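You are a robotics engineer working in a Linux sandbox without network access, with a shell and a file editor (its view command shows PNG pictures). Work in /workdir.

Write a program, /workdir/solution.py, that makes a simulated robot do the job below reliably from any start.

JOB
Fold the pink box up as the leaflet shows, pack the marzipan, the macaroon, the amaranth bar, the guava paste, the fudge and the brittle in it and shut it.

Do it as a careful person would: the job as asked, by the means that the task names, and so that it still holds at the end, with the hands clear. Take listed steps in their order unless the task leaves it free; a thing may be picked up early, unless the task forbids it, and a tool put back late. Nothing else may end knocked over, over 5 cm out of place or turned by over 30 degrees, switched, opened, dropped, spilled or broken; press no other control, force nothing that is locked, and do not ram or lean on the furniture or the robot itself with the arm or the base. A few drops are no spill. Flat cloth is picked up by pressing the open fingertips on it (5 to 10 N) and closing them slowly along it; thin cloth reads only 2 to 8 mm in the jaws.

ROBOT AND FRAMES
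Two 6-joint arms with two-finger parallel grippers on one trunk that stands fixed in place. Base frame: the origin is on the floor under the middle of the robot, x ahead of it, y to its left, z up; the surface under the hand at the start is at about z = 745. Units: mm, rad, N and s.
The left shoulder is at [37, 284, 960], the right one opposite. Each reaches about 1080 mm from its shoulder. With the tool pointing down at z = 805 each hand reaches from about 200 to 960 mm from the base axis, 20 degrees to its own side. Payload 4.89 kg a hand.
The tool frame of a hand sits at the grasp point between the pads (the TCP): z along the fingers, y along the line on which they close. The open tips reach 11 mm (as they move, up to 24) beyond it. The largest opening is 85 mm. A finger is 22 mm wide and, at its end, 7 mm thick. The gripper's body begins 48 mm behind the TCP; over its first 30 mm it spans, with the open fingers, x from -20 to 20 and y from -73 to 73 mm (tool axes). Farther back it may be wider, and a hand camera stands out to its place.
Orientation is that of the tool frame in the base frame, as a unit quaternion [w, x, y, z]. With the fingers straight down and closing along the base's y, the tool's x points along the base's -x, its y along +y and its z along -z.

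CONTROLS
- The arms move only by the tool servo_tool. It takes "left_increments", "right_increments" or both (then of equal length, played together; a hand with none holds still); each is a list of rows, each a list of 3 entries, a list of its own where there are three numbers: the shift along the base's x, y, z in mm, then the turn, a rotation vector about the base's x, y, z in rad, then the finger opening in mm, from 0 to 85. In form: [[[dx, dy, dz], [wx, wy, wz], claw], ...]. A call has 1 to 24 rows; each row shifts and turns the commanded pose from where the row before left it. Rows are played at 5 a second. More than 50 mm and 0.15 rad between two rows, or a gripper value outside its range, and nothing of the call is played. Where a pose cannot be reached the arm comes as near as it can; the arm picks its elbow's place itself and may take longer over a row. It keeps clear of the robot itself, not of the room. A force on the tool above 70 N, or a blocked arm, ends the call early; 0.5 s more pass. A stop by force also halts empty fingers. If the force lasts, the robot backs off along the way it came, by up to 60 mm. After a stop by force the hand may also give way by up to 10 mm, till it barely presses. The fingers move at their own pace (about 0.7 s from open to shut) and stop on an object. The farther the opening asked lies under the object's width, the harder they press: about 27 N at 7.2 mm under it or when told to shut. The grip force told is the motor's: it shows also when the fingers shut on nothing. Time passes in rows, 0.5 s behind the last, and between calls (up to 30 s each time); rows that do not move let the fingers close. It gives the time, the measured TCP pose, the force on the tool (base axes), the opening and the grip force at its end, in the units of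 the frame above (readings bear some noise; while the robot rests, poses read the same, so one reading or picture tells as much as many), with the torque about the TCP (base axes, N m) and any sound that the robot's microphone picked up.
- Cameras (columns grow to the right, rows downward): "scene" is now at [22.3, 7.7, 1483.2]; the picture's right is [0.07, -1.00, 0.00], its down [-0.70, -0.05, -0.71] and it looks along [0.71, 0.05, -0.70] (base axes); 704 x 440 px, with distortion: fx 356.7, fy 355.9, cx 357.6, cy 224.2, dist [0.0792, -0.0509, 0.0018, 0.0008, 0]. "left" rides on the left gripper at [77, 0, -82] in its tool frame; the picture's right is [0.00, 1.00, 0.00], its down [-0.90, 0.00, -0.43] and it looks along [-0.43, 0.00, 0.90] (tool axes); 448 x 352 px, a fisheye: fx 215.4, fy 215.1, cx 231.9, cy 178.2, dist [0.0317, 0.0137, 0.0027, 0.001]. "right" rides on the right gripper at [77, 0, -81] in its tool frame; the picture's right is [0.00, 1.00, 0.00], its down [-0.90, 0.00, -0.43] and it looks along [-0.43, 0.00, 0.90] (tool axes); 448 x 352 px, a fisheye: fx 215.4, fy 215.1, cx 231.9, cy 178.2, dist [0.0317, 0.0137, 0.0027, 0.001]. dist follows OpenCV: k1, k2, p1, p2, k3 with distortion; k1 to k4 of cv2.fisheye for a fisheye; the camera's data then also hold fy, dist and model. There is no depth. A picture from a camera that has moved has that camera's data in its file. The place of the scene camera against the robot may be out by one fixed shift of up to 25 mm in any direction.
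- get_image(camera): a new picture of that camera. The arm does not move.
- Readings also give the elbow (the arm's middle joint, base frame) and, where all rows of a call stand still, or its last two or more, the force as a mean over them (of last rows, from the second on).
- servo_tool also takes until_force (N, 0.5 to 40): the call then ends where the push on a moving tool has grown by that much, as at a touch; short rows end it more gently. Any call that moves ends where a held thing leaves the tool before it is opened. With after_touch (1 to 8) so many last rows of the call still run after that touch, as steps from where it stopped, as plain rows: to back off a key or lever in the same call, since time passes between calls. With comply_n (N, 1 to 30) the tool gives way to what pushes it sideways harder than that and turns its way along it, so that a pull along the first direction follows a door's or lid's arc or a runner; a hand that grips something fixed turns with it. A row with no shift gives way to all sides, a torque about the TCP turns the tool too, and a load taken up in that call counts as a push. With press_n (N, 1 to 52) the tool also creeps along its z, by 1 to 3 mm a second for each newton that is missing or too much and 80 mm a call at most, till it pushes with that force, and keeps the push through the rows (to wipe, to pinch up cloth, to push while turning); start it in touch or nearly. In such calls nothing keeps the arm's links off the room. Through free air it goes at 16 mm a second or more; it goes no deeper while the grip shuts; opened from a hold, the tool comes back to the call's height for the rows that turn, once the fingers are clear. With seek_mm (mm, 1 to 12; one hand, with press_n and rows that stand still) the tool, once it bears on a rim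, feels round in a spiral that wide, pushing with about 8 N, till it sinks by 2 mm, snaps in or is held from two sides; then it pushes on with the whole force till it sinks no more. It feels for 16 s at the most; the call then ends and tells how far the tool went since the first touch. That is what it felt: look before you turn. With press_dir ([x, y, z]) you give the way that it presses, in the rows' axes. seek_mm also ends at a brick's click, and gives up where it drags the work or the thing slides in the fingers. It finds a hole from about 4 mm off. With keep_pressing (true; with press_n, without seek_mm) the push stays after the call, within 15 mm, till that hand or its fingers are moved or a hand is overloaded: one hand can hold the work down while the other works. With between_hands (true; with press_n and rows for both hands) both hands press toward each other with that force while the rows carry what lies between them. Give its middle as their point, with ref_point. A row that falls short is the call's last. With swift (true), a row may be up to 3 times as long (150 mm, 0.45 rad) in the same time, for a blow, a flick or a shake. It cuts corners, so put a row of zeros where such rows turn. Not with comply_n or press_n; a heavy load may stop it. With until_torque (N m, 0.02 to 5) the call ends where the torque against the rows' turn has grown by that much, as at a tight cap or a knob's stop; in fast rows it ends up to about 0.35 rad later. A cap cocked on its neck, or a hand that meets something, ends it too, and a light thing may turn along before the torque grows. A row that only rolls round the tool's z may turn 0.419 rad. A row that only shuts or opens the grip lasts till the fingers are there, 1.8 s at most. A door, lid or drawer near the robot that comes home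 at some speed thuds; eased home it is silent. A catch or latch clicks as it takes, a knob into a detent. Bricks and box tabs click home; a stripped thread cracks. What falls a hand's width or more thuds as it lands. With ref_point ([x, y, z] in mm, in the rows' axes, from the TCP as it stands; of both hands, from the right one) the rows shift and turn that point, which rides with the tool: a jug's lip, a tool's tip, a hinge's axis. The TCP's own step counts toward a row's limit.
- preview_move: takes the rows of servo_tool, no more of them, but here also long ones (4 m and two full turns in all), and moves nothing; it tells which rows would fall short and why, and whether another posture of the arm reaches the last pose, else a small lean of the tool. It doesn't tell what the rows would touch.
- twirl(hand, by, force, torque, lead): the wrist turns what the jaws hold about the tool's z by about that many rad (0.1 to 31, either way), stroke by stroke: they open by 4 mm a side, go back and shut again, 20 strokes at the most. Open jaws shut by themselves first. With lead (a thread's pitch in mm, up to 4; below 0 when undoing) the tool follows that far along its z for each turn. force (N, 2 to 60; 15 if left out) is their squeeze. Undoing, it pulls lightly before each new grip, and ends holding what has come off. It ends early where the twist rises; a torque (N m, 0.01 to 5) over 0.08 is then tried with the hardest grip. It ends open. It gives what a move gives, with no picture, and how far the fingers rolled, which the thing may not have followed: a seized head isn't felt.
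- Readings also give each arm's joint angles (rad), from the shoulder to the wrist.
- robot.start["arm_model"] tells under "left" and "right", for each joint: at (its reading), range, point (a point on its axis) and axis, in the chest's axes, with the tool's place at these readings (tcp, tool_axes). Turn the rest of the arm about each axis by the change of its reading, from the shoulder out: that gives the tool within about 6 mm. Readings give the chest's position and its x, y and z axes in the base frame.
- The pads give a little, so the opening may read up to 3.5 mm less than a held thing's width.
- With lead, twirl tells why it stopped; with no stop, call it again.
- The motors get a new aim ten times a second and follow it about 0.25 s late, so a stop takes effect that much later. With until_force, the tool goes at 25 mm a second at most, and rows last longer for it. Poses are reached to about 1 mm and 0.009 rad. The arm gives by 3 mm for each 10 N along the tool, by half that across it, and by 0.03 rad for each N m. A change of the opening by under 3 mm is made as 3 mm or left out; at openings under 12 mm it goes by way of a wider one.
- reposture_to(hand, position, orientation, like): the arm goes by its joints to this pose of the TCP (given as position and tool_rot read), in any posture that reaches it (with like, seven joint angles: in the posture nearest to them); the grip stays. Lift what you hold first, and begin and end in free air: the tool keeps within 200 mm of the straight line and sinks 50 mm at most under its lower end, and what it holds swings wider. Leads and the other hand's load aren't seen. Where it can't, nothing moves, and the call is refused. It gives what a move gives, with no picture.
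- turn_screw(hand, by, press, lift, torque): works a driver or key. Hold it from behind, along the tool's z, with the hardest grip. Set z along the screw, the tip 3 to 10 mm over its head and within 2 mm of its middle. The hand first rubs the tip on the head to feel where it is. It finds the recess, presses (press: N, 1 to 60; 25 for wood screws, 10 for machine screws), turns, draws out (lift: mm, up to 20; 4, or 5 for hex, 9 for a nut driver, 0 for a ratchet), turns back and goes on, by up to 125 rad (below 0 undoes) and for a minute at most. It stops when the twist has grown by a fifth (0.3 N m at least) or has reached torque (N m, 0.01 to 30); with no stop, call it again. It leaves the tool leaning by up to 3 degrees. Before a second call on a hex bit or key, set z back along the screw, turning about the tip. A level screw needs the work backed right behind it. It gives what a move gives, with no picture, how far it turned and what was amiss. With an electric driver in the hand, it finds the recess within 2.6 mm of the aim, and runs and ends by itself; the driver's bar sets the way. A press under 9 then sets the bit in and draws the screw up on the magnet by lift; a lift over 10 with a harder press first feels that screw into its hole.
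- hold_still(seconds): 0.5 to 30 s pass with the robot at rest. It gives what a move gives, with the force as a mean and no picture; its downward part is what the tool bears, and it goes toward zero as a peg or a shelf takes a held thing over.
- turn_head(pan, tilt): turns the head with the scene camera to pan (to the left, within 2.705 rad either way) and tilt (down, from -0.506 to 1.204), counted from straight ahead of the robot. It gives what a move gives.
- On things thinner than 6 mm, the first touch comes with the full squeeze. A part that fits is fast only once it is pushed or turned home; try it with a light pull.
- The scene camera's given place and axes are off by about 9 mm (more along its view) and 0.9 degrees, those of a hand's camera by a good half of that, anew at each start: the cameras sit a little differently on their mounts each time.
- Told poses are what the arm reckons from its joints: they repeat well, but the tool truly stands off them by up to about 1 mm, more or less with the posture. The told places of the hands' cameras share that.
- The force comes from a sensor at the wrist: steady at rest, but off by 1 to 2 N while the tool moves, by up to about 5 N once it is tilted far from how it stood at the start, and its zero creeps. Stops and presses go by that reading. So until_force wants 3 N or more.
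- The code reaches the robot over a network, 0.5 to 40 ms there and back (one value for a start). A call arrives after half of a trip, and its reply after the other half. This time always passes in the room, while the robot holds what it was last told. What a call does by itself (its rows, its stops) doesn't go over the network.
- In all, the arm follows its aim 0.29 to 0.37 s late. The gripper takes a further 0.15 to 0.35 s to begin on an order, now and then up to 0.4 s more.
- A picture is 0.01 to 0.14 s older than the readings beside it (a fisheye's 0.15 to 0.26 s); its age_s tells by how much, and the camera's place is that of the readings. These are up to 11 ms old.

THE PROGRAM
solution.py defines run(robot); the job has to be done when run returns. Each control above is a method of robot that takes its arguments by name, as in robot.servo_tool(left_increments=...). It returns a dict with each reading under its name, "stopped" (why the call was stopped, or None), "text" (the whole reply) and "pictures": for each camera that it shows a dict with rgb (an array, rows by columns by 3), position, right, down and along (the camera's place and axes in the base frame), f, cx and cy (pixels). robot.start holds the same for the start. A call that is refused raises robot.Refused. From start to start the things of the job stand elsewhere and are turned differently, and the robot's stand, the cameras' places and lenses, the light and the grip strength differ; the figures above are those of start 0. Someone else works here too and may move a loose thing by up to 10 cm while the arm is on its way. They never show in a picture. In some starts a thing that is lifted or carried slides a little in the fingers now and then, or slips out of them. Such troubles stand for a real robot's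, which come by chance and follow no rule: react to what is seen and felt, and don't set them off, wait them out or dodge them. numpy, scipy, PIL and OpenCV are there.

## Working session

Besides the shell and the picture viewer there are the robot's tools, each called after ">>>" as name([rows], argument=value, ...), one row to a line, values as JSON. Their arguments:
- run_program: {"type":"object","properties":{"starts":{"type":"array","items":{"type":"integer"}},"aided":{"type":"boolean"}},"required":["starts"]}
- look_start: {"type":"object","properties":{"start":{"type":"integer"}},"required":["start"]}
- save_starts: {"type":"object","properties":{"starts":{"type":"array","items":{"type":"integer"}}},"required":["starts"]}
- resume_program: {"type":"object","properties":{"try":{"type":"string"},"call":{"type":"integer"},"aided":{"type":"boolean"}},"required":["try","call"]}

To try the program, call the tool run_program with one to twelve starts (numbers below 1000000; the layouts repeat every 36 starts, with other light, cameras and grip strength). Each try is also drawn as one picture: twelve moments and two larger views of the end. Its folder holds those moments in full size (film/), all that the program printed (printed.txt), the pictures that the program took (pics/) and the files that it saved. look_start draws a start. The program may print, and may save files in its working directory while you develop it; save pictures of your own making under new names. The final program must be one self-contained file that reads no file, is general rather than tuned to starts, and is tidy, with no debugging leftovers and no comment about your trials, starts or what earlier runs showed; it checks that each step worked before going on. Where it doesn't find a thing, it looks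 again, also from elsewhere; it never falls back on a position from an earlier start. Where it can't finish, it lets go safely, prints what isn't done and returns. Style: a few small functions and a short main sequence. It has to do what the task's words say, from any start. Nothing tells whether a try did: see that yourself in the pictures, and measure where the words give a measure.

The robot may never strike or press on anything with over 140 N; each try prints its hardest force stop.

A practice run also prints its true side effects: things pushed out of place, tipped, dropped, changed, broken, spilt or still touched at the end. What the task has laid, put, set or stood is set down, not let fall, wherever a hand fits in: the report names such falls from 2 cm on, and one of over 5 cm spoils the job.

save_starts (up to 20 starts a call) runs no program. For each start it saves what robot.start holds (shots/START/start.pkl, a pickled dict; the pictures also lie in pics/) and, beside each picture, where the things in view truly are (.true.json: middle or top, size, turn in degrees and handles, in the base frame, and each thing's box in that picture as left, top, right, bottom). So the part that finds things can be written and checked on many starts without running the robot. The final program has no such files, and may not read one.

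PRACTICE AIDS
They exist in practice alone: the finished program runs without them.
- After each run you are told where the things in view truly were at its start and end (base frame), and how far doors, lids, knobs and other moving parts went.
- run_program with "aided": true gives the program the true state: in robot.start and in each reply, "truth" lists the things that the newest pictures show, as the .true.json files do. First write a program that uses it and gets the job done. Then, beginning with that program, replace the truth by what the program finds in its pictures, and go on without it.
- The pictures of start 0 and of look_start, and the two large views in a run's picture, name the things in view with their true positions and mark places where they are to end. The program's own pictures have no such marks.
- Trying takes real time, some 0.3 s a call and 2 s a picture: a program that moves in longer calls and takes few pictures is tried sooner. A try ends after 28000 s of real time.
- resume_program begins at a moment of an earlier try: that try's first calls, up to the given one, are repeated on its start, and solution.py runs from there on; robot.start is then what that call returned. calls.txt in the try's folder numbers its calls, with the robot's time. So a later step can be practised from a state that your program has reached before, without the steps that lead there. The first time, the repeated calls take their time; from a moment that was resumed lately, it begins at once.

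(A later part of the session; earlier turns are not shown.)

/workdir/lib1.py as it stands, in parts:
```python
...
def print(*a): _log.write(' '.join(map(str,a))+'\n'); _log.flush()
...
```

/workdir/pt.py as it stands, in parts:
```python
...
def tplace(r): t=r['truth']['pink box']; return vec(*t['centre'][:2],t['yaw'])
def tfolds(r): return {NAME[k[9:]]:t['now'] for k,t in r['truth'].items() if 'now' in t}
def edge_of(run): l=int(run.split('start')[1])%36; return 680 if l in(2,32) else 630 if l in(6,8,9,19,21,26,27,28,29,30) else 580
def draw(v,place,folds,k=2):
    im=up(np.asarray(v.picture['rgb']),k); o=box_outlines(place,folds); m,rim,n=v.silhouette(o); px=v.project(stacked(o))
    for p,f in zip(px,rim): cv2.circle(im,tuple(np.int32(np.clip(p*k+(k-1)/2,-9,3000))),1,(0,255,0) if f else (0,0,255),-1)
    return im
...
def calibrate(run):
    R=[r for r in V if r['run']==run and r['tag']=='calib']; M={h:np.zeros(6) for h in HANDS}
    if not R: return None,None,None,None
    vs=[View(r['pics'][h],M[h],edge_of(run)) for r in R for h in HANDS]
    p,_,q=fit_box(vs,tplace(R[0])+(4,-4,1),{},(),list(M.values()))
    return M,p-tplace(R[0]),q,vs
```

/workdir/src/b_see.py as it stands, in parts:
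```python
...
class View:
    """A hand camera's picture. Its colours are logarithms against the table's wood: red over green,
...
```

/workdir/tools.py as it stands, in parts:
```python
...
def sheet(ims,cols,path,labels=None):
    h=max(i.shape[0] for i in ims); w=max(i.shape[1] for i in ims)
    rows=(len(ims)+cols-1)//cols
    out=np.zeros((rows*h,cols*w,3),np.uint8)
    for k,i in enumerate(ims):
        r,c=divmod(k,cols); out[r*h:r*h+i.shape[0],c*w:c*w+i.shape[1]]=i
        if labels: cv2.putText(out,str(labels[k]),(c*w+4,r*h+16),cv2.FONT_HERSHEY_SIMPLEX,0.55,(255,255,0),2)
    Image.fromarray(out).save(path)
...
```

```bash
cd /workdir && cat pt.py views.py dp.py st.py fk.py fake.py L; cat tools.py
```

```text
from views import *
import time
exec(open('/workdir/src/a_core.py').read()+open('/workdir/src/b_see.py').read())
NAME={'front wall':'front','wall top':'top','inner wall':'inner','back wall':'back','lid':'lid','lid flap':('flap',0),'left lid wing':('flap',-1),'right lid wing':('flap',1),'left side':('side',-1),'right side':('side',1),'left front ear':('ear',-1,-1),'left back ear':('ear',-1,1),'right front ear':('ear',1,-1),'right back ear':('ear',1,1)}
def tplace(r): t=r['truth']['pink box']; return vec(*t['centre'][:2],t['yaw'])
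def tfolds(r): return {NAME[k[9:]]:t['now'] for k,t in r['truth'].items() if 'now' in t}
def edge_of(run): l=int(run.split('start')[1])%36; return 680 if l in(2,32) else 630 if l in(6,8,9,19,21,26,27,28,29,30) else 580
def draw(v,place,folds,k=2):
    im=up(np.asarray(v.picture['rgb']),k); o=box_outlines(place,folds); m,rim,n=v.silhouette(o); px=v.project(stacked(o))
    for p,f in zip(px,rim): cv2.circle(im,tuple(np.int32(np.clip(p*k+(k-1)/2,-9,3000))),1,(0,255,0) if f else (0,0,255),-1)
    return im
V=allviews(); RUNS=sorted({r['run'] for r in V})
def calibrate(run):
    R=[r for r in V if r['run']==run and r['tag']=='calib']; M={h:np.zeros(6) for h in HANDS}
    if not R: return None,None,None,None
    vs=[View(r['pics'][h],M[h],edge_of(run)) for r in R for h in HANDS]
    p,_,q=fit_box(vs,tplace(R[0])+(4,-4,1),{},(),list(M.values()))
    return M,p-tplace(R[0]),q,vs
from dp import *; from tools import *
import glob, os
def allviews():
    if os.path.exists('/tmp/views.pkl'): return pickle.load(open('/tmp/views.pkl','rb'))
    V=[]
    for d in sorted(glob.glob('runs/02[2-9]_*')+glob.glob('runs/0[3-9]*')):
        if not os.path.exists(d+'/data.pkl'): continue
        for i,r in enumerate(recs(d+'/data.pkl')): r['run']=d[5:]; r['i']=i; V.append(r)
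    pickle.dump(V,open('/tmp/views.pkl','wb')); return V
import pickle, cv2, numpy as np
def recs(path):
    f=open(path,'rb'); o=[]
    while True:
        try: r=pickle.load(f)
        except EOFError: break
        for c,p in r['pics'].items(): p['rgb']=cv2.imdecode(p['rgb'],1)[...,::-1].copy()
        o.append(r)
    return o
from views import *
V=allviews(); N=['marzipan','macaroon','amaranth bar','guava paste','fudge','brittle']; D={n:[] for n in N+['board','card']}
def samp(p,X):
    uv=project(p,X); 
    if (uv<3).any() or (uv[:,0]>444).any() or (uv[:,1]>215).any(): return None
    return p['rgb'][uv[:,1].round().astype(int),uv[:,0].round().astype(int)].astype(float)
g=np.array([(a,b,0) for a in range(-10,11,4) for b in range(-10,11,4)],float)
P=[(r['pics']['right'],r['pics']['right']['truth']) for r in V if 'right' in r['pics'] and r['tag'].split()[0] in('survey','calib','drag','board','over','turned')]+[(load(s)['pictures']['right'],truth(s,'right')) for s in range(36)]
for p,T in P:
    p['rgb']=np.asarray(p['rgb']); T={t['name']:t for t in T}
    X=np.array([(x,y,745) for x in range(690,980,8) for y in range(-400,400,8)],float); uv=project(p,X); ok=(uv>3).all(1)&(uv[:,0]<444)&(uv[:,1]<215)
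    if ok.sum()<200: continue
    w=p['rgb'][uv[ok,1].astype(int),uv[ok,0].astype(int)].astype(float); w=w[w[:,1]>60]; c=np.log(w[:,2]+8)-np.log(w[:,1]+8)
    wood=np.median(w[(c<np.percentile(c,40))],0)
    def add(n,s):
        if s is not None and np.median(s[:,0])>70: D[n].append(np.log(np.median(s,0)+8)-np.log(wood+8))
    for n in N:
        if n in T and T[n]['foot_top_z'][0]>752: add(n,samp(p,g+[*T[n]['centre'][:2],T[n]['foot_top_z'][1]]))
    if 'amaranth bar' in T and 'guava paste' in T: add('board',samp(p,g*0.4+[*(np.array(T['amaranth bar']['centre'][:2])+T['guava paste']['centre'][:2])/2,754]))
    if 'pink box' in T: add('card',samp(p,g+T['pink box']['centre']))
for n,d in D.items():
    d=np.array(d); F=np.c_[d[:,0]-d[:,1],d[:,2]-d[:,1],d[:,1]]; print(n,len(d),np.median(F,0).round(2),np.percentile(F,8,0).round(2),np.percentile(F,92,0).round(2))
"""fk.py layouts... : run solution.py on the kinematic stand-in"""
import sys,os,builtins,copy,numpy as np
from fake import *
from multiprocessing import Pool
def one(s):
    src=open('/workdir/solution.py').read(); d=f'/tmp/f{s}/start{s}'; os.makedirs(d,exist_ok=True); os.chdir(d); G={}; exec(src,G); out=[]; tag=['']
    G['show']=lambda a,t,h=None:tag.__setitem__(0,t.split('[')[0]); G['snap']=lambda *a:None
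    f=Fake(s,None,lambda *a:out.append(f'{s} after "{tag[0]}" '+' '.join(map(str,a)).strip())); f.truth=copy.deepcopy(f.truth); f.start=f.read()
    wp=G['work_place']
    def wp2(*a):
        g=wp(*a); f.goal=g; return g
    G['work_place']=wp2; sf=G['Arms'].set_frame
    def sf2(self,place,z=None):
        sf(self,place,z)
        if place is getattr(f,'goal',None):
            t=[t for t in f.truth if t['name']=='pink box'][0]; t['centre']=[place[0],place[1],746]; t['yaw']=place[2]; G['TRUTH']['pink box']=t
    G['Arms'].set_frame=sf2
    dr=G['drag']
    def dr2(arms,start,shift,*a):
        dr(arms,start,shift,*a); place=start+shift
        t=[t for t in f.truth if t['name']=='pink box'][0]; t['centre']=[place[0],place[1],746]; t['yaw']=place[2]; G['TRUTH']['pink box']=t
    G['drag']=dr2; G['print']=lambda *a:out.append(f'{s} '+' '.join(map(str,a)))
    try: G['run'](f)
    except Exception as e: out.append(f'{s} EXC {e!r}')
    return out,f.t,f.n
if __name__=='__main__':
    L=[int(a) for a in sys.argv[1:]] or range(36)
    for s,(out,t,n) in zip(L,Pool(2).map(one,L)):
        [print(o) for o in out[:3]]
"""offline stand-in: kinematics only"""
import numpy as np, pickle, json, copy, sys
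from scipy.spatial.transform import Rotation as Rot
def rod(a,t):
    K=np.array([[0,-a[2],a[1]],[a[2],0,-a[0]],[-a[1],a[0],0]]); return np.eye(3)+np.sin(t)*K+(1-np.cos(t))*K@K
class Arm:
    def __init__(s,m,chest):
        k=[0,1,3,4,5,6]; s.q0=np.array(m['at'])[k]; s.rng=np.array(m['range'])[k]; s.P=np.array(m['point'])[k]+chest
        s.A=np.array(m['axis'])[k]; s.A/=np.linalg.norm(s.A,axis=1)[:,None]; s.tcp=np.array(m['tcp'])+chest; s.R=Rot.from_matrix(np.array(m['tool_axes']).T).as_matrix(); s.q=s.q0.copy()
    def fk(s,q):
        R=np.eye(3); t=np.zeros(3); P=[];A=[]
        for p,a,d in zip(s.P,s.A,q-s.q0):
            P.append(R@p+t); A.append(R@a); M=rod(a,d); t=t+R@(p-M@p); R=R@M
        return R@s.tcp+t,R@s.R,np.array(P),np.array(A)
    def ik(s,p,R):
        q=s.q.copy()
        for i in range(40):
            p1,R1,P,A=s.fk(q); e=np.r_[(p-p1)/300,Rot.from_matrix(R@R1.T).as_rotvec()]
            if np.abs(e).max()<2e-4: break
            J=np.r_[np.cross(A,p1-P).T/300,A.T]; d=np.linalg.solve(J.T@J+1e-3*np.eye(6),J.T@e); q=np.clip(q+d/max(1,np.abs(d).max()/0.3),*s.rng.T)
        dq=np.abs(q-s.q).max(); s.q=q; return np.linalg.norm(e[:3])*300,np.linalg.norm(e[3:]),dq
    def balls(s,g):
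        p,R,P,A=s.fk(s.q); L=[]
        for y in (-1,1):
            L+=[(p+R@[0,y*(g/2+5),z],12) for z in (12,-5)]+[(p+R@[0,y*(g*0.42+26),-38],15),(p+R@[0,y*(50+g*0.08),-68],16)]
        L+=[(p+R@[0,0,z],r) for z,r in ((-65,25),(-100,42),(-140,45),(-180,45))]+[(p+R@[80,y,-93],22) for y in (-8,8)]+[(p+R@[-38,0,-95],22)]
        w=p-R[:,2]*242
        L+=[(w,52),((w+P[4])/2,52),(P[4],52),(P[3],55)]+[(P[3]+(P[2]-P[3])*k,48) for k in (.25,.5,.75,1)]
        return np.array([l[0] for l in L]),np.array([l[1] for l in L])
NAMES='tip pad link knuckle tip pad link knuckle palm body body2 body3 cam cam block w3 w23 w2 w1 fore fore fore elbow'.split()
class Refused(Exception): pass
class Fake:
    Refused=Refused
    def __init__(s,start=0,box=None,say=print):
        s.st=pickle.load(open(f'/workdir/shots/{start}/start.pkl','rb')); s.say=say; s.n=0; s.t=0
        s.arm={h:Arm(s.st['arm_model'][h],np.array([0,0,960.])) for h in ('left','right')}
        s.cmd={h:s.arm[h].fk(s.arm[h].q)[:2] for h in s.arm}; s.g={h:85. for h in s.arm}
        s.truth=[t for t in json.load(open(f'/workdir/shots/{start}/pics/000_scene.true.json'))['things']]
        if box: s.truth[0]=dict(s.truth[0],centre=[box[0],box[1],746],yaw=box[2])
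        s.start=s.read()
    def read(s):
        r=dict(s.st,t=round(s.t,1),stopped=None,text='',truth=s.truth)
        for h,a in s.arm.items():
            p,R=a.fk(a.q)[:2]; x,y,z,w=Rot.from_matrix(R).as_quat()
            r.update({h+'_position':p.tolist(),h+'_tool_rot':[w,x,y,z],h+'_finger_gap':s.g[h],h+'_force':[0,0,0],h+'_joint angles':np.insert(a.q,2,0).tolist()})
        return r
    def servo_tool(s,left_increments=None,right_increments=None,**kw):
        s.n+=1; rows={h:r for h,r in (('left',left_increments),('right',right_increments)) if r}; n=len(next(iter(rows.values()))); bad=[]; gap=1e9; low=1e9; mdq=0; ext=0
        assert n<=24
        for i in range(n):
            for h,r in rows.items():
                d,w,g=r[i]; assert np.linalg.norm(d)<=50.01 and np.linalg.norm(w)<=0.1501 and 0<=g<=85,(r[i])
                p,R=s.cmd[h]; s.cmd[h]=(p+d,Rot.from_rotvec(w).as_matrix()@R); s.g[h]=g
                e,a,dq=s.arm[h].ik(*s.cmd[h]); mdq=max(mdq,dq)
                if e>1 or a>0.01: bad.append((h[0],i,round(e),float(round(a,2)),s.arm[h].q.round(1).tolist()))
            (A,ra),(B,rb)=[s.arm[h].balls(s.g[h]) for h in s.arm]
            D=np.linalg.norm(A[:,None]-B[None],axis=2)-ra[:,None]-rb[None]
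            if D.min()<gap: gap=D.min(); who=[NAMES[k] for k in np.unravel_index(D.argmin(),D.shape)]
            for h in rows:
                C,rc=s.arm[h].balls(s.g[h]); z=C[:,2]-rc-745; z[[0,1,4,5]]=999; ext=max(ext,(C[:,0]+rc).max())
                if z.min()<low: low=z.min(); lowest=NAMES[z.argmin()]
        s.t+=n*0.2+0.5
        elbow=min(s.arm[h].q[2] for h in rows)
        if bad or gap<15 or low<-30 or mdq>0.8 or elbow<0.3 or ext>1030: s.say(f'   FAKE call {s.n} {list(rows)} gap {gap:.0f} {who} low {low:.0f} {lowest} dq {mdq:.2f} elbow {elbow:.2f} xmax {ext:.0f}',len(bad),bad[:1],max(bad,key=lambda b:b[2]+300*b[3])[:4] if bad else '')
        return s.read()
    def hold_still(s,seconds): s.t+=seconds; return s.read()
    def get_image(s,camera): return dict(pictures=s.st['pictures'],truth=s.truth)
if __name__=='__main__':
    import os,builtins; src=open('/workdir/solution.py').read(); os.chdir('/tmp'); G={}; exec(src,G)
    G['print']=lambda *a:None
    G['Bot'].show=lambda s,tag='',h=None:builtins.print(tag.split('[')[0],end='; ')
    f=Fake(0,[float(x) for x in sys.argv[1:4]] or None,lambda *a:builtins.print('\n',*a)); G['run'](f); builtins.print('\ntime',f.t)
#!/bin/bash
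# L [run] : print log of the newest (or given) run
d=$(ls -d /workdir/runs/${1}* | sort -V | tail -1); f=$(find $d -name log.txt | head -1); cat $f; tail -5 $d/printed.txt
import numpy as np, pickle, json, cv2
from PIL import Image, ImageDraw
def load(s): return pickle.load(open(f'/workdir/shots/{s}/start.pkl','rb'))
def truth(s,c='scene'): return json.load(open(f'/workdir/shots/{s}/pics/000_{c}.true.json'))['things']
def sheet(ims,cols,path,labels=None):
    h=max(i.shape[0] for i in ims); w=max(i.shape[1] for i in ims)
    rows=(len(ims)+cols-1)//cols
    out=np.zeros((rows*h,cols*w,3),np.uint8)
    for k,i in enumerate(ims):
        r,c=divmod(k,cols); out[r*h:r*h+i.shape[0],c*w:c*w+i.shape[1]]=i
        if labels: cv2.putText(out,str(labels[k]),(c*w+4,r*h+16),cv2.FONT_HERSHEY_SIMPLEX,0.55,(255,255,0),2)
    Image.fromarray(out).save(path)
def up(i,k): return cv2.resize(i,None,fx=k,fy=k,interpolation=cv2.INTER_CUBIC)
def rays(p,uv):
    uv=np.asarray(uv,float).reshape(-1,1,2)
    K=np.array([[p['f'],0,p['cx']],[0,p['fy'],p['cy']],[0,0,1.]])
    d=np.array(p['dist'],float)
    n=(cv2.fisheye.undistortPoints(uv,K,d) if p['model']=='fisheye' else cv2.undistortPoints(uv,K,d)).reshape(-1,2)
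    R=np.array([p['right'],p['down'],p['along']])
    return np.c_[n,np.ones(len(n))]@R
def onplane(p,uv,z):
    r=rays(p,uv); o=np.array(p['position'])
    return o+r*((z-o[2])/r[:,2])[:,None]
def project(p,X):
    X=np.asarray(X,float); sh=X.shape[:-1]
    R=np.array([p['right'],p['down'],p['along']])
    c=(X.reshape(-1,3)-np.array(p['position']))@R.T
    d=p['dist']
    if p['model']=='fisheye':
        r=np.hypot(c[:,0],c[:,1])+1e-9; th=np.arctan2(r,c[:,2]); t2=th*th
        td=th*(1+t2*(d[0]+t2*(d[1]+t2*(d[2]+t2*d[3]))))
        x,y=c[:,0]/r*td,c[:,1]/r*td
    else:
        z=np.maximum(c[:,2],1e-3)
        a,b=c[:,0]/z,c[:,1]/z; r2=np.minimum(a*a+b*b,2.5)
        k=1+r2*(d[0]+r2*(d[1]+r2*d[4]))
        x=a*k+2*d[2]*a*b+d[3]*(r2+2*a*a); y=b*k+d[2]*(r2+2*b*b)+2*d[3]*a*b
    return np.c_[p['f']*x+p['cx'],p['fy']*y+p['cy']].reshape(*sh,2)
def ortho(p,o,ex,ey,w,h,s=1.0):
    """picture of plane o + u ex + v ey, s px per mm"""
    u,v=np.meshgrid(np.arange(int(w*s))/s,np.arange(int(h*s))/s)
    X=np.array(o)+u[...,None]*np.array(ex)+v[...,None]*np.array(ey)
    uv=project(p,X).astype(np.float32)
    return cv2.remap(p['rgb'],uv[...,0],uv[...,1],cv2.INTER_CUBIC)
def loadpic(path):
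    p=json.load(open(path.replace('.png','.json'))); p['rgb']=np.array(Image.open(path).convert('RGB')); return p
```

```bash
cd /workdir && cat runs/023_start160/log.txt | cut -c1-220
```

```text
edge 574.0 VAR 4
[1.5] LOOK survey |l [-15 -78 250] F[-1 1 0] g85 |r [175 -407 251] F[0 0 0] g85 box 792 310 y-30 
goal [678.         302.78162523 -15.        ]
[17.9] dragged |l [732 503 3] F[4 1 7] g0 |r [636 156 3] F[0 0 8] g0 box 728 318 y-24 
[19.4] LOOK drag |l [-73 170 119] F[0 0 -1] g0 |r [-17 -185 120] F[-1 0 0] g0 box 727 318 y-24 
   cmd [-114.    0.   15.] moved [-65.   8.   6.] ratio 0.55
[31.7] dragged |l [694 513 3] F[4 0 7] g0 |r [636 158 3] F[0 0 7] g0 box 680 323 y-17 
[33.2] LOOK drag |l [-44 185 119] F[0 1 -1] g0 |r [6 -171 121] F[0 0 0] g0 box 680 323 y-17 
   cmd [-83.   0.  15.] moved [-47.   5.   7.] ratio 0.54
[39.8] dragged |l [727 485 3] F[2 3 7] g0 |r [639 135 3] F[0 3 6] g0 box 679 298 y-15 
[41.3] LOOK drag |l [-3 191 120] F[0 0 -1] g0 |r [5 -169 120] F[0 0 0] g0 box 678 298 y-15 
   cmd [ -3. -34.   3.] moved [ -2. -25.   2.] ratio 0.71
[45.5] LOOK calib |l [41 150 200] F[-1 0 0] g85 |r [39 -151 200] F[0 -1 0] g85 box 678 298 y-15 
[48.1] LOOK calib |l [11 170 190] F[0 0 0] g85 |r [10 -171 190] F[1 0 0] g85 box 678 298 y-15 
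[52.9] LOOK calib |l [-19 132 170] F[0 0 0] g85 |r [-20 -131 170] F[0 0 1] g85 box 678 298 y-15 
[57.1] hold |r [0 -47 9] F[-5 -7 35] g0 box 679 298 y-15 
[59.3] LOOK held |l [-50 41 129] F[0 1 0] g85 |r [-1 -47 9] F[-5 -7 35] g0 box 679 298 y-15 
[66.7] over |l [-46 11 28] F[-8 -2 6] g31 box 680 298 y-15 lbe=-10 lfe=-10 ls=140 
[74.7] LOOK side |l [-50 40 130] F[0 0 0] g85 |r [-1 -48 9] F[-2 -5 35] g0 box 680 299 y-15 ls=81 
[79.5] edge [138.7  12.3   1.2] |l [109 12 4] F[15 3 0] g62 box 679 299 y-15 ls=81 rs=2 
[81.4] peeled |l [92 12 39] F[11 4 4] g61 box 679 299 y-15 ls=81 rs=49 
[87.9] over |l [47 10 30] F[2 -1 7] g31 box 679 299 y-15 ls=81 rbe=-4 rfe=-4 rs=136 
[96.0] LOOK side |l [50 40 130] F[0 0 -1] g85 |r [0 -47 9] F[-3 -3 34] g0 box 679 299 y-15 ls=81 rs=79 
   STOPPED stopped in row 21 (left hand): the held thing left the tool; the commanded pose is now the
[101.3] ear over |l [83 67 19] F[1 2 0] g16 box 679 299 y-15 ls=81 rbe=162 rs=93 
   STOPPED stopped in row 23 (left hand): the held thing left the tool; the commanded pose is now the
[108.5] ear over |l [-83 67 18] F[-2 0 -1] g17 box 680 299 y-15 lbe=161 ls=93 rs=79 
[111.8] LOOK back ears |l [-1 70 140] F[0 1 0] g85 |r [0 -48 9] F[-1 -4 34] g0 box 680 299 y-15 lbe=87 ls=81 rs=79 
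   ASTRAY right [ -0.2  -1.3 -10. ]
[121.6] hold |l [-1 35 7] F[-8 -4 30] g0 box 680 298 y-15 lbe=87 ls=81 rbe=87 rs=79 
[121.6] LOOK swapped |l [-1 36 7] F[-8 -4 30] g0 |r [-1 -110 131] F[1 -1 0] g85 box 680 298 y-15 lbe=87 ls=81 rbe=87 rs=79 
   STOPPED stopped in row 22 (right hand): the held thing left the tool; the commanded pose is now th
[128.3] ear over |r [83 -67 17] F[1 -1 1] g17 box 680 300 y-16 lbe=87 ls=81 rbe=87 rfe=158 rs=88 
[135.1] ear over |r [-82 -67 17] F[-1 -3 0] g17 box 683 300 y-15 lbe=87 lfe=156 ls=92 rbe=87 rs=79 
[138.4] LOOK front ears |l [-1 36 6] F[-2 0 30] g0 |r [-2 -113 129] F[0 0 0] g85 box 683 300 y-15 lbe=87 lfe=82 ls=81 rbe=87 rfe=88 rs=79 
   ASTRAY left [-0.8  0.3 -4.5]
[144.5] side grip |l [-92 34 16] F[0 0 0] g3 box 683 300 y-15 lbe=87 lfe=82 ls=90 rfe=88 
[151.4] box lifted |l [-92 35 49] F[0 -1 0] g3 |r [8 -189 57] F[1 -1 1] g60 box 682 300 y-15 z766 t9 lbe=87 lfe=82 ls=81 rfe=88 
[156.4] box down |l [-91 35 16] F[-6 -1 19] g3 |r [8 -165 23] F[0 -1 0] g60 box 684 301 y-15 fw=8 iw=3 lbe=87 lfe=82 ls=90 rfe=88 wt=4 
[159.3] front up |r [7 -68 88] F[0 -2 2] g60 box 684 301 y-15 fw=85 iw=5 lbe=87 lfe=89 ls=90 rfe=88 wt=6 
[161.9] LOOK front raised |l [-92 34 16] F[-2 0 17] g3 |r [7 -178 127] F[0 1 1] g60 box 684 301 y-15 fw=39 lbe=87 lfe=86 ls=90 rfe=88 
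[166.5] rolled |r [-22 -76 63] F[1 -10 13] g0 box 685 302 y-15 fw=92 iw=19 lbe=87 lfe=117 ls=90 rfe=100 wt=53 
[172.9] pushed |r [-23 -57 24] F[0 2 4] g0 box 685 302 y-15 fw=88 iw=51 lbe=87 lfe=90 ls=90 rfe=90 wt=90 
[178.7] LOOK front rolled |l [-92 34 15] F[-2 2 17] g3 |r [-43 -147 131] F[0 -1 1] g85 box 685 302 y-15 fw=51 iw=26 lbe=87 lfe=87 ls=90 rfe=87 wt=48 
[182.0] wall up |r [-42 -82 66] F[-1 -4 1] g71 box 685 302 y-15 fw=90 iw=26 lbe=87 lfe=90 ls=90 rfe=97 wt=43 
   STOPPED stopped in row 14 (right hand): the held thing left the tool; the commanded pose is now th
[186.8] fold 148 |r [-42 -84 18] F[0 0 -2] g28 box 686 303 y-15 fw=88 iw=57 lbe=87 lfe=90 ls=90 rfe=90 wt=94 
[190.4] gap 10.5 |r [-42 -93 22] F[-1 2 -1] g13 box 685 301 y-15 z750 t2 fw=90 iw=104 lbe=87 lfe=90 ls=92 rfe=90 wt=70 
[198.7] pressed |l [56 -88 52] F[-4 4 25] g0 |r [-42 -93 23] F[0 -1 0] g13 box 684 302 y-15 z748 t1 fw=90 iw=105 lfe=90 ls=88 rbe=87 rfe=90 rs=88 wt=70 
[200.8] clamped |l [57 -87 51] F[-4 6 30] g0 |r [-42 -94 22] F[1 -2 -2] g9 box 685 302 y-15 z749 t1 fw=90 iw=109 lfe=90 ls=88 rbe=87 rfe=90 rs=88 wt=72 
[202.2] slid |l [57 -87 50] F[-4 6 27] g0 |r [-42 -93 21] F[-1 -4 4] g9 box 686 302 y-16 z748 t1 fw=90 iw=108 lfe=90 ls=88 rbe=87 rfe=90 rs=88 wt=72 
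   NOTE ['heard: click, click']
[204.7] opened |l [57 -87 47] F[-2 5 29] g0 |r [-43 -92 23] F[-1 -1 -1] g14 box 686 301 y-16 z750 t2 fw=89 iw=88 lfe=90 ls=89 rbe=87 rfe=90 rs=89 wt=91 
[206.4] pressed |l [58 -87 45] F[-4 7 40] g0 |r [-42 -93 24] F[0 -3 -1] g14 box 687 301 y-16 z751 t3 fw=90 iw=85 lfe=90 ls=90 rbe=87 rfe=90 rs=90 wt=94 
   ASTRAY left [  0.1  -0.5 -30.6]
[214.6] LOOK front locked |l [27 42 130] F[-1 0 0] g85 |r [-44 -74 133] F[0 0 1] g85 box 687 300 y-16 fw=90 iw=84 lbe=87 lfe=90 ls=90 rbe=87 rs=90 wt=95 
goal [686.         212.78162523  20.        ]
[221.5] carried |r [7 -93 23] F[0 0 0] g10 box 686 213 y20 fw=90 iw=86 lfe=90 ls=90 rfe=90 rs=90 wt=95 
[223.8] LOOK turned |l [-3 291 170] F[0 -1 -1] g85 |r [7 -94 113] F[0 0 0] g30 box 686 213 y20 fw=90 iw=86 lfe=90 ls=90 rfe=90 rs=90 wt=93 
```

```bash
cd /workdir && cat runs/024_start5/log.txt | cut -c1-220; grep -n "LOOK\|twist\|caught\|squeez\|pinch\|lid up\|hold\|carried" runs/022_start5/log.txt | cut -c1-200 | tail -32
```

```text
edge 580 VAR 0
[310.1] LOOK resumed |l [-2 239 248] F[1 0 -1] g40 |r [12 -19 6] F[-1 1 31] g0 box 694 210 y19 fw=89 iw=88 lbe=86 lfe=90 ls=90 lf=56 rbe=87 rs=89 wt=91 
[316.7] caught |l [0 72 242] F[-2 -1 4] g85 box 694 210 y19 bw=87 fw=89 iw=88 lfe=90 ls=90 lid=6 lf=56 rs=89 wt=91 
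[320.8] squeezed |l [0 83 207] F[0 0 1] g21 box 695 210 y19 fw=89 iw=88 lfe=90 ls=90 lid=8 lf=142 rlw=95 rs=89 wt=91 
[329.8] LOOK squeezed |l [-1 343 245] F[-2 -2 4] g79 |r [11 -19 6] F[-1 2 31] g0 box 695 210 y19 fw=89 iw=88 lfe=90 ls=90 lf=80 rbe=87 rs=89 wt=91 
   ASTRAY right [ -1.6  -0.9 -18.9]
[333.4] LOOK open |l [1 343 244] F[-2 -2 4] g79 |r [10 -19 117] F[0 1 0] g0 box 694 210 y19 fw=89 iw=88 lfe=90 ls=90 lf=80 rbe=87 rs=89 wt=91 
   grip marzipan 40.6 4.9
[347.9] down marzipan |r [37 -27 11] F[0 0 0] g41 box 694 210 y19 bw=35 fw=89 iw=88 ls=90 lf=80 rbe=87 rs=89 wt=91 
[352.4] LOOK packed marzipan |l [1 342 244] F[-2 -3 4] g79 |r [-5 -21 131] F[1 0 0] g85 box 694 210 y19 fw=89 iw=88 lbe=86 lfe=90 ls=89 lf=80 rs=89 wt=91 
   at marzipan [ 37. -27.  11.] 1.0 0
   grip macaroon 42.9 20.9
[366.1] down macaroon |r [-35 -27 12] F[0 0 2] g43 box 694 210 y19 bw=35 fw=89 iw=88 lbe=86 ls=89 lf=80 rs=89 wt=91 
[370.7] LOOK packed macaroon |l [1 342 244] F[-2 -3 4] g79 |r [-5 -22 131] F[0 0 0] g85 box 694 210 y19 fw=89 iw=88 lbe=86 lfe=90 ls=89 lf=80 rs=89 wt=91 
   at macaroon [-35. -27.  13.] -2.0 0
   grip amaranth bar 33.9 17.1
[382.5] down amaranth bar |r [37 3 13] F[0 1 1] g34 box 694 210 y19 bw=35 fw=89 iw=88 lbe=86 ls=89 lf=80 rbe=87 rs=89 wt=91 
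[387.3] LOOK packed amaranth bar |l [0 342 245] F[-2 -2 4] g79 |r [-6 -22 131] F[0 0 0] g85 box 694 210 y19 fw=89 iw=88 lbe=86 lfe=90 ls=89 lf=80 rs=89 wt=91 
   at amaranth bar [38.  3. 12.] 19.0 0
   grip guava paste 25.0 19.8
   STOPPED stopped in row 3 (right hand): the held thing left the tool; the commanded pose is now the
[400.3] down guava paste |r [-35 4 12] F[0 1 2] g28 box 694 210 y19 bw=35 fw=89 iw=88 lbe=85 ls=89 lf=80 rbe=87 rs=89 wt=91 
[405.1] LOOK packed guava paste |l [0 342 244] F[-2 -3 4] g79 |r [-5 -22 131] F[0 0 0] g85 box 694 210 y19 fw=89 iw=88 lbe=85 lfe=90 ls=89 lf=80 rs=89 wt=91 
   at guava paste [ 131. -329.   18.] 11.0 0
   grip fudge 29.1 17.5
[417.9] down fudge |r [36 58 19] F[0 0 0] g29 box 694 210 y19 bw=35 iw=88 lbe=85 ls=89 lf=80 rbe=87 rs=89 wt=91 
[422.9] LOOK packed fudge |l [0 342 245] F[-2 -3 4] g79 |r [-6 -21 132] F[0 0 0] g85 box 694 210 y19 fw=89 iw=88 lbe=85 lfe=90 ls=89 lf=80 rs=89 wt=91 
   at fudge [36. 58. 12.] 18.0 0
   grip brittle 32.0 17.2
[435.6] down brittle |r [-35 58 17] F[0 1 1] g32 box 694 210 y19 bw=35 iw=88 lbe=85 llw=93 ls=89 lf=80 rbe=87 rs=89 wt=91 
[440.3] LOOK packed brittle |l [0 342 245] F[-2 -2 4] g79 |r [-5 -22 132] F[0 0 0] g85 box 694 210 y19 fw=89 iw=88 lbe=85 lfe=90 ls=89 lf=80 rs=89 wt=91 
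   at brittle [-35.  59.  11.] 19.0 0
[449.3] shut 164 |l [0 -48 97] F[0 0 2] g0 |r [-20 -104 26] F[0 0 -1] g0 box 694 212 y19 fw=89 iw=88 llw=93 ls=89 lid=73 lf=80 rlw=95 rs=89 wt=91 
[452.7] tucked |l [0 -47 98] F[0 0 3] g0 |r [-21 -82 70] F[-1 0 -1] g0 box 694 212 y19 fw=89 iw=88 llw=93 ls=89 lid=73 lf=107 rlw=95 wt=91 
[454.5] shut 170 |l [-1 -51 83] F[0 0 3] g0 |r [-20 -86 64] F[-1 0 -1] g0 box 694 212 y19 fw=89 iw=88 llw=93 ls=89 lid=79 lf=102 rlw=95 rs=89 wt=91 
[455.5] out |l [-1 -51 83] F[0 0 2] g0 |r [-20 -125 70] F[-1 1 -1] g0 box 694 212 y19 fw=89 iw=88 llw=93 ls=89 lid=79 lf=95 rlw=95 rs=89 wt=91 
[456.9] shut 175 |l [0 -54 70] F[0 0 2] g0 |r [-20 -125 70] F[-1 1 0] g0 box 694 212 y19 fw=89 iw=88 llw=93 ls=89 lid=84 lf=94 rlw=95 rs=89 wt=91 
[458.3] shut 180 |l [0 -54 57] F[-1 -1 2] g0 |r [-20 -125 70] F[-1 2 0] g0 box 694 212 y19 fw=89 iw=88 llw=93 ls=89 lid=89 lf=91 rlw=95 rs=89 wt=91 
[459.4] pressed |l [-1 -54 50] F[-1 0 2] g0 |r [-20 -125 70] F[-1 2 0] g0 box 694 212 y19 fw=89 iw=88 lfe=90 llw=93 ls=89 lid=92 lf=89 rlw=95 rs=89 wt=91 
   STOPPED stopped in row 1 (left hand): the force on the tool changed by as much as was asked; the c
[460.7] pressed more |l [0 -54 49] F[-1 0 4] g0 |r [-20 -125 70] F[-1 1 0] g0 box 694 212 y19 fw=89 iw=88 lfe=90 llw=93 ls=89 lid=92 lf=88 rlw=95 rs=89 wt=91 
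[466.4] eased |l [0 -54 75] F[-1 -1 1] g0 |r [-20 -125 70] F[-1 1 0] g0 box 694 212 y19 fw=89 iw=88 lfe=90 llw=93 ls=89 lid=92 lf=88 rlw=95 rs=89 wt=91 
[470.7] LOOK shut |l [-1 -56 166] F[-1 -1 1] g0 |r [-31 -143 131] F[0 1 0] g85 bw=90 fw=89 iw=88 lbe=90 llw=93 ls=89 lid=92 rs=89 wt=91 
[481.4] LOOK later |l [-1 -56 166] F[0 0 1] g0 |r [-31 -143 131] F[0 0 0] g85 bw=90 fw=89 iw=88 lbe=90 llw=93 ls=89 lid=92 lf=88 rs=89 wt=91 
64:[204.5] LOOK turned |l [31 296 170] F[0 -1 0] g85 |r [7 -92 111] F[0 0 0] g30 box 692 210 y20 fw=90 iw=99 ls=90 rs=89 wt=80 
65:[208.9] hold |r [12 -20 6] F[-4 2 32] g0 box 692 210 y20 fw=90 iw=89 lbe=85 ls=90 rbe=86 rs=89 wt=90 
66:[208.9] LOOK held |l [30 296 170] F[0 -1 1] g85 |r [12 -20 6] F[-4 2 32] g0 box 692 210 y20 fw=90 iw=89 lbe=85 lfe=90 ls=90 rbe=86 rs=89 wt=90 
67:[216.0] lid up |l [-101 96 103] F[0 3 0] g0 box 696 211 y19 bw=90 fw=89 iw=88 lbe=90 lfe=90 llw=4 ls=90 rs=89 wt=91 
68:[222.9] LOOK back |l [-174 213 141] F[0 0 0] g0 |r [10 -20 6] F[1 2 31] g0 box 696 211 y19 bw=34 iw=88 lbe=86 lfe=90 ls=90 rbe=87 rs=89 wt=91 
69:[230.9] pinch |l [-113 259 111] F[-4 -1 4] g3 box 695 211 y19 iw=88 lfe=90 ls=90 rbe=87 rs=89 wt=91 
70:[237.4] twisted |l [-84 243 131] F[0 -3 2] g3 box 695 211 y19 iw=88 lfe=90 llw=99 ls=90 lid=6 rbe=87 rs=89 wt=91 
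71:[241.3] LOOK twisted |l [-127 299 214] F[-1 -1 2] g40 |r [11 -20 6] F[1 2 32] g0 box 695 211 y19 bw=36 fw=89 iw=88 lbe=86 lfe=90 ls=90 rbe=87 rs=89 wt=91 
72:[249.0] caught |l [-101 83 196] F[0 0 1] g85 box 695 211 y19 bw=87 fw=89 iw=88 lfe=90 llw=52 ls=90 lid=6 rs=89 wt=91 
73:[253.1] squeezed |l [-67 89 196] F[-4 0 0] g9 box 695 211 y19 bw=87 fw=89 iw=88 lfe=90 llw=167 ls=90 lid=6 rs=89 wt=91 
74:[263.0] LOOK squeezed |l [-132 297 270] F[-2 -2 4] g80 |r [11 -20 6] F[0 2 31] g0 box 695 211 y19 bw=35 iw=88 lbe=86 lfe=90 ls=90 rbe=87 rs=89 wt=91 
75:[268.7] pinch |l [112 242 130] F[0 -3 3] g3 box 695 210 y19 iw=88 lfe=90 ls=90 rbe=87 rs=89 wt=91 
76:[275.3] twisted |l [82 225 149] F[1 -2 2] g3 box 695 211 y19 iw=88 lfe=90 ls=90 lid=8 rbe=87 rlw=100 rs=89 wt=91 
77:[279.1] LOOK twisted |l [126 271 237] F[-1 -1 2] g40 |r [11 -19 6] F[0 2 31] g0 box 695 210 y19 bw=36 fw=89 iw=88 lbe=86 lfe=90 ls=90 rbe=87 rs=89 wt=91 
78:[286.9] caught |l [99 82 196] F[0 0 2] g85 box 695 210 y19 fw=89 iw=88 lfe=90 ls=90 lid=6 rlw=52 rs=89 wt=91 
79:[291.0] squeezed |l [66 89 197] F[3 0 4] g8 box 694 210 y19 fw=89 iw=88 lfe=90 ls=90 lid=8 rlw=169 rs=89 wt=91 
80:[299.1] LOOK squeezed |l [131 295 270] F[-2 -2 4] g80 |r [12 -19 6] F[0 3 31] g0 box 694 210 y19 fw=89 iw=88 lbe=86 lfe=90 ls=90 rbe=87 rs=89 wt=91 
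81:[303.8] pinch |l [-1 277 174] F[1 -3 3] g3 box 694 210 y19 fw=89 iw=88 lfe=90 ls=90 rs=89 wt=91 
82:[307.5] twisted |l [-1 298 109] F[1 6 2] g3 box 694 210 y19 fw=89 iw=88 lfe=90 ls=90 lf=110 rs=89 wt=91 
83:[309.9] LOOK twisted |l [-2 238 248] F[0 0 -1] g40 |r [11 -19 6] F[0 2 31] g0 box 694 210 y19 fw=89 iw=88 lbe=86 lfe=90 ls=90 lf=56 rbe=87 rs=89 wt=91 
84:[316.5] caught |l [-2 72 242] F[-2 -2 4] g85 box 694 210 y19 bw=87 fw=89 iw=88 lfe=90 ls=90 lid=6 lf=56 rs=89 wt=91 
85:[321.2] squeezed |l [-2 89 205] F[-1 1 2] g7 box 695 210 y19 fw=89 iw=88 lfe=90 llw=93 ls=90 lid=8 lf=172 rs=89 wt=91 
86:[331.0] LOOK squeezed |l [-3 342 245] F[-2 -2 4] g80 |r [11 -19 6] F[-2 2 31] g0 box 695 210 y19 fw=89 iw=88 lfe=90 ls=90 lf=102 rbe=87 rs=89 wt=91 
88:[334.5] LOOK open |l [-2 342 244] F[-2 -2 4] g80 |r [9 -19 117] F[0 1 0] g0 box 695 210 y19 fw=89 iw=88 lfe=90 ls=90 lf=102 rbe=87 rs=89 wt=91 
91:[353.8] LOOK packed marzipan |l [-2 342 244] F[-2 -3 4] g80 |r [-4 -22 130] F[0 0 0] g85 box 695 210 y19 fw=89 iw=88 lbe=86 lfe=90 ls=89 lf=102 rs=89 wt=91 
95:[370.1] LOOK packed macaroon |l [-2 342 244] F[-2 -2 4] g80 |r [-4 -22 130] F[0 0 -1] g85 box 695 210 y19 fw=89 iw=88 lbe=86 lfe=90 ls=89 lf=102 rs=89 wt=91 
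99:[387.2] LOOK packed amaranth bar |l [-2 342 244] F[-2 -2 4] g80 |r [-5 -21 130] F[0 0 0] g85 box 695 210 y19 fw=89 iw=88 lbe=86 lfe=90 ls=89 lf=102 rs=89 wt=91 
104:[406.0] LOOK packed guava paste |l [-2 342 244] F[-2 -3 4] g80 |r [-5 -22 131] F[0 0 0] g85 box 695 210 y19 fw=89 iw=88 lbe=85 lfe=90 ls=89 lf=102 rs=89 wt=91 
108:[423.9] LOOK packed fudge |l [-2 342 244] F[-2 -2 4] g80 |r [-6 -21 131] F[0 0 0] g85 box 695 210 y19 fw=89 iw=88 lbe=85 lfe=90 ls=89 lf=102 rs=89 wt=91 
112:[442.0] LOOK packed brittle |l [-2 342 244] F[-2 -2 4] g80 |r [-5 -22 132] F[0 0 0] g85 box 695 210 y19 fw=89 iw=88 lbe=85 lfe=90 ls=89 lf=102 rs=89 wt=91 
120:[466.3] LOOK shut |l [-2 -72 166] F[0 0 1] g0 |r [-29 -142 131] F[0 0 0] g85 box 694 211 y19 fw=89 iw=88 llw=93 ls=89 lid=54 lf=101 rlw=95 wt=91 
121:[487.0] LOOK later |l [-2 -72 165] F[-1 0 1] g0 |r [-29 -142 131] F[0 0 0] g85 box 694 211 y19 fw=89 iw=88 llw=93 ls=89 lid=54 lf=101 rlw=95 wt=91 
```

```bash
cd /workdir && rm -f /tmp/views.pkl && cat > sv.py <<'E'
from pt import *
import sys
run=sys.argv[1]; a,b=int(sys.argv[2]),int(sys.argv[3])
R=[r for r in V if r['run']==run][a:b]
M=calibrate(run if run[:3]!='024' else '022_start5')[0]
ims=[];L=[]
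for r in R:
    for h in HANDS:
        if h in r['pics']:
            v=View(r['pics'][h],M[h],edge_of(run)); ims.append(draw(v,tplace(r),tfolds(r),1)); L.append(f"{r['i']} {r['tag']} {h[0]}")
sheet(ims,4,'t.png',L); print(len(ims))
E
python sv.py 023_start160 7 17
```

```text
20
```

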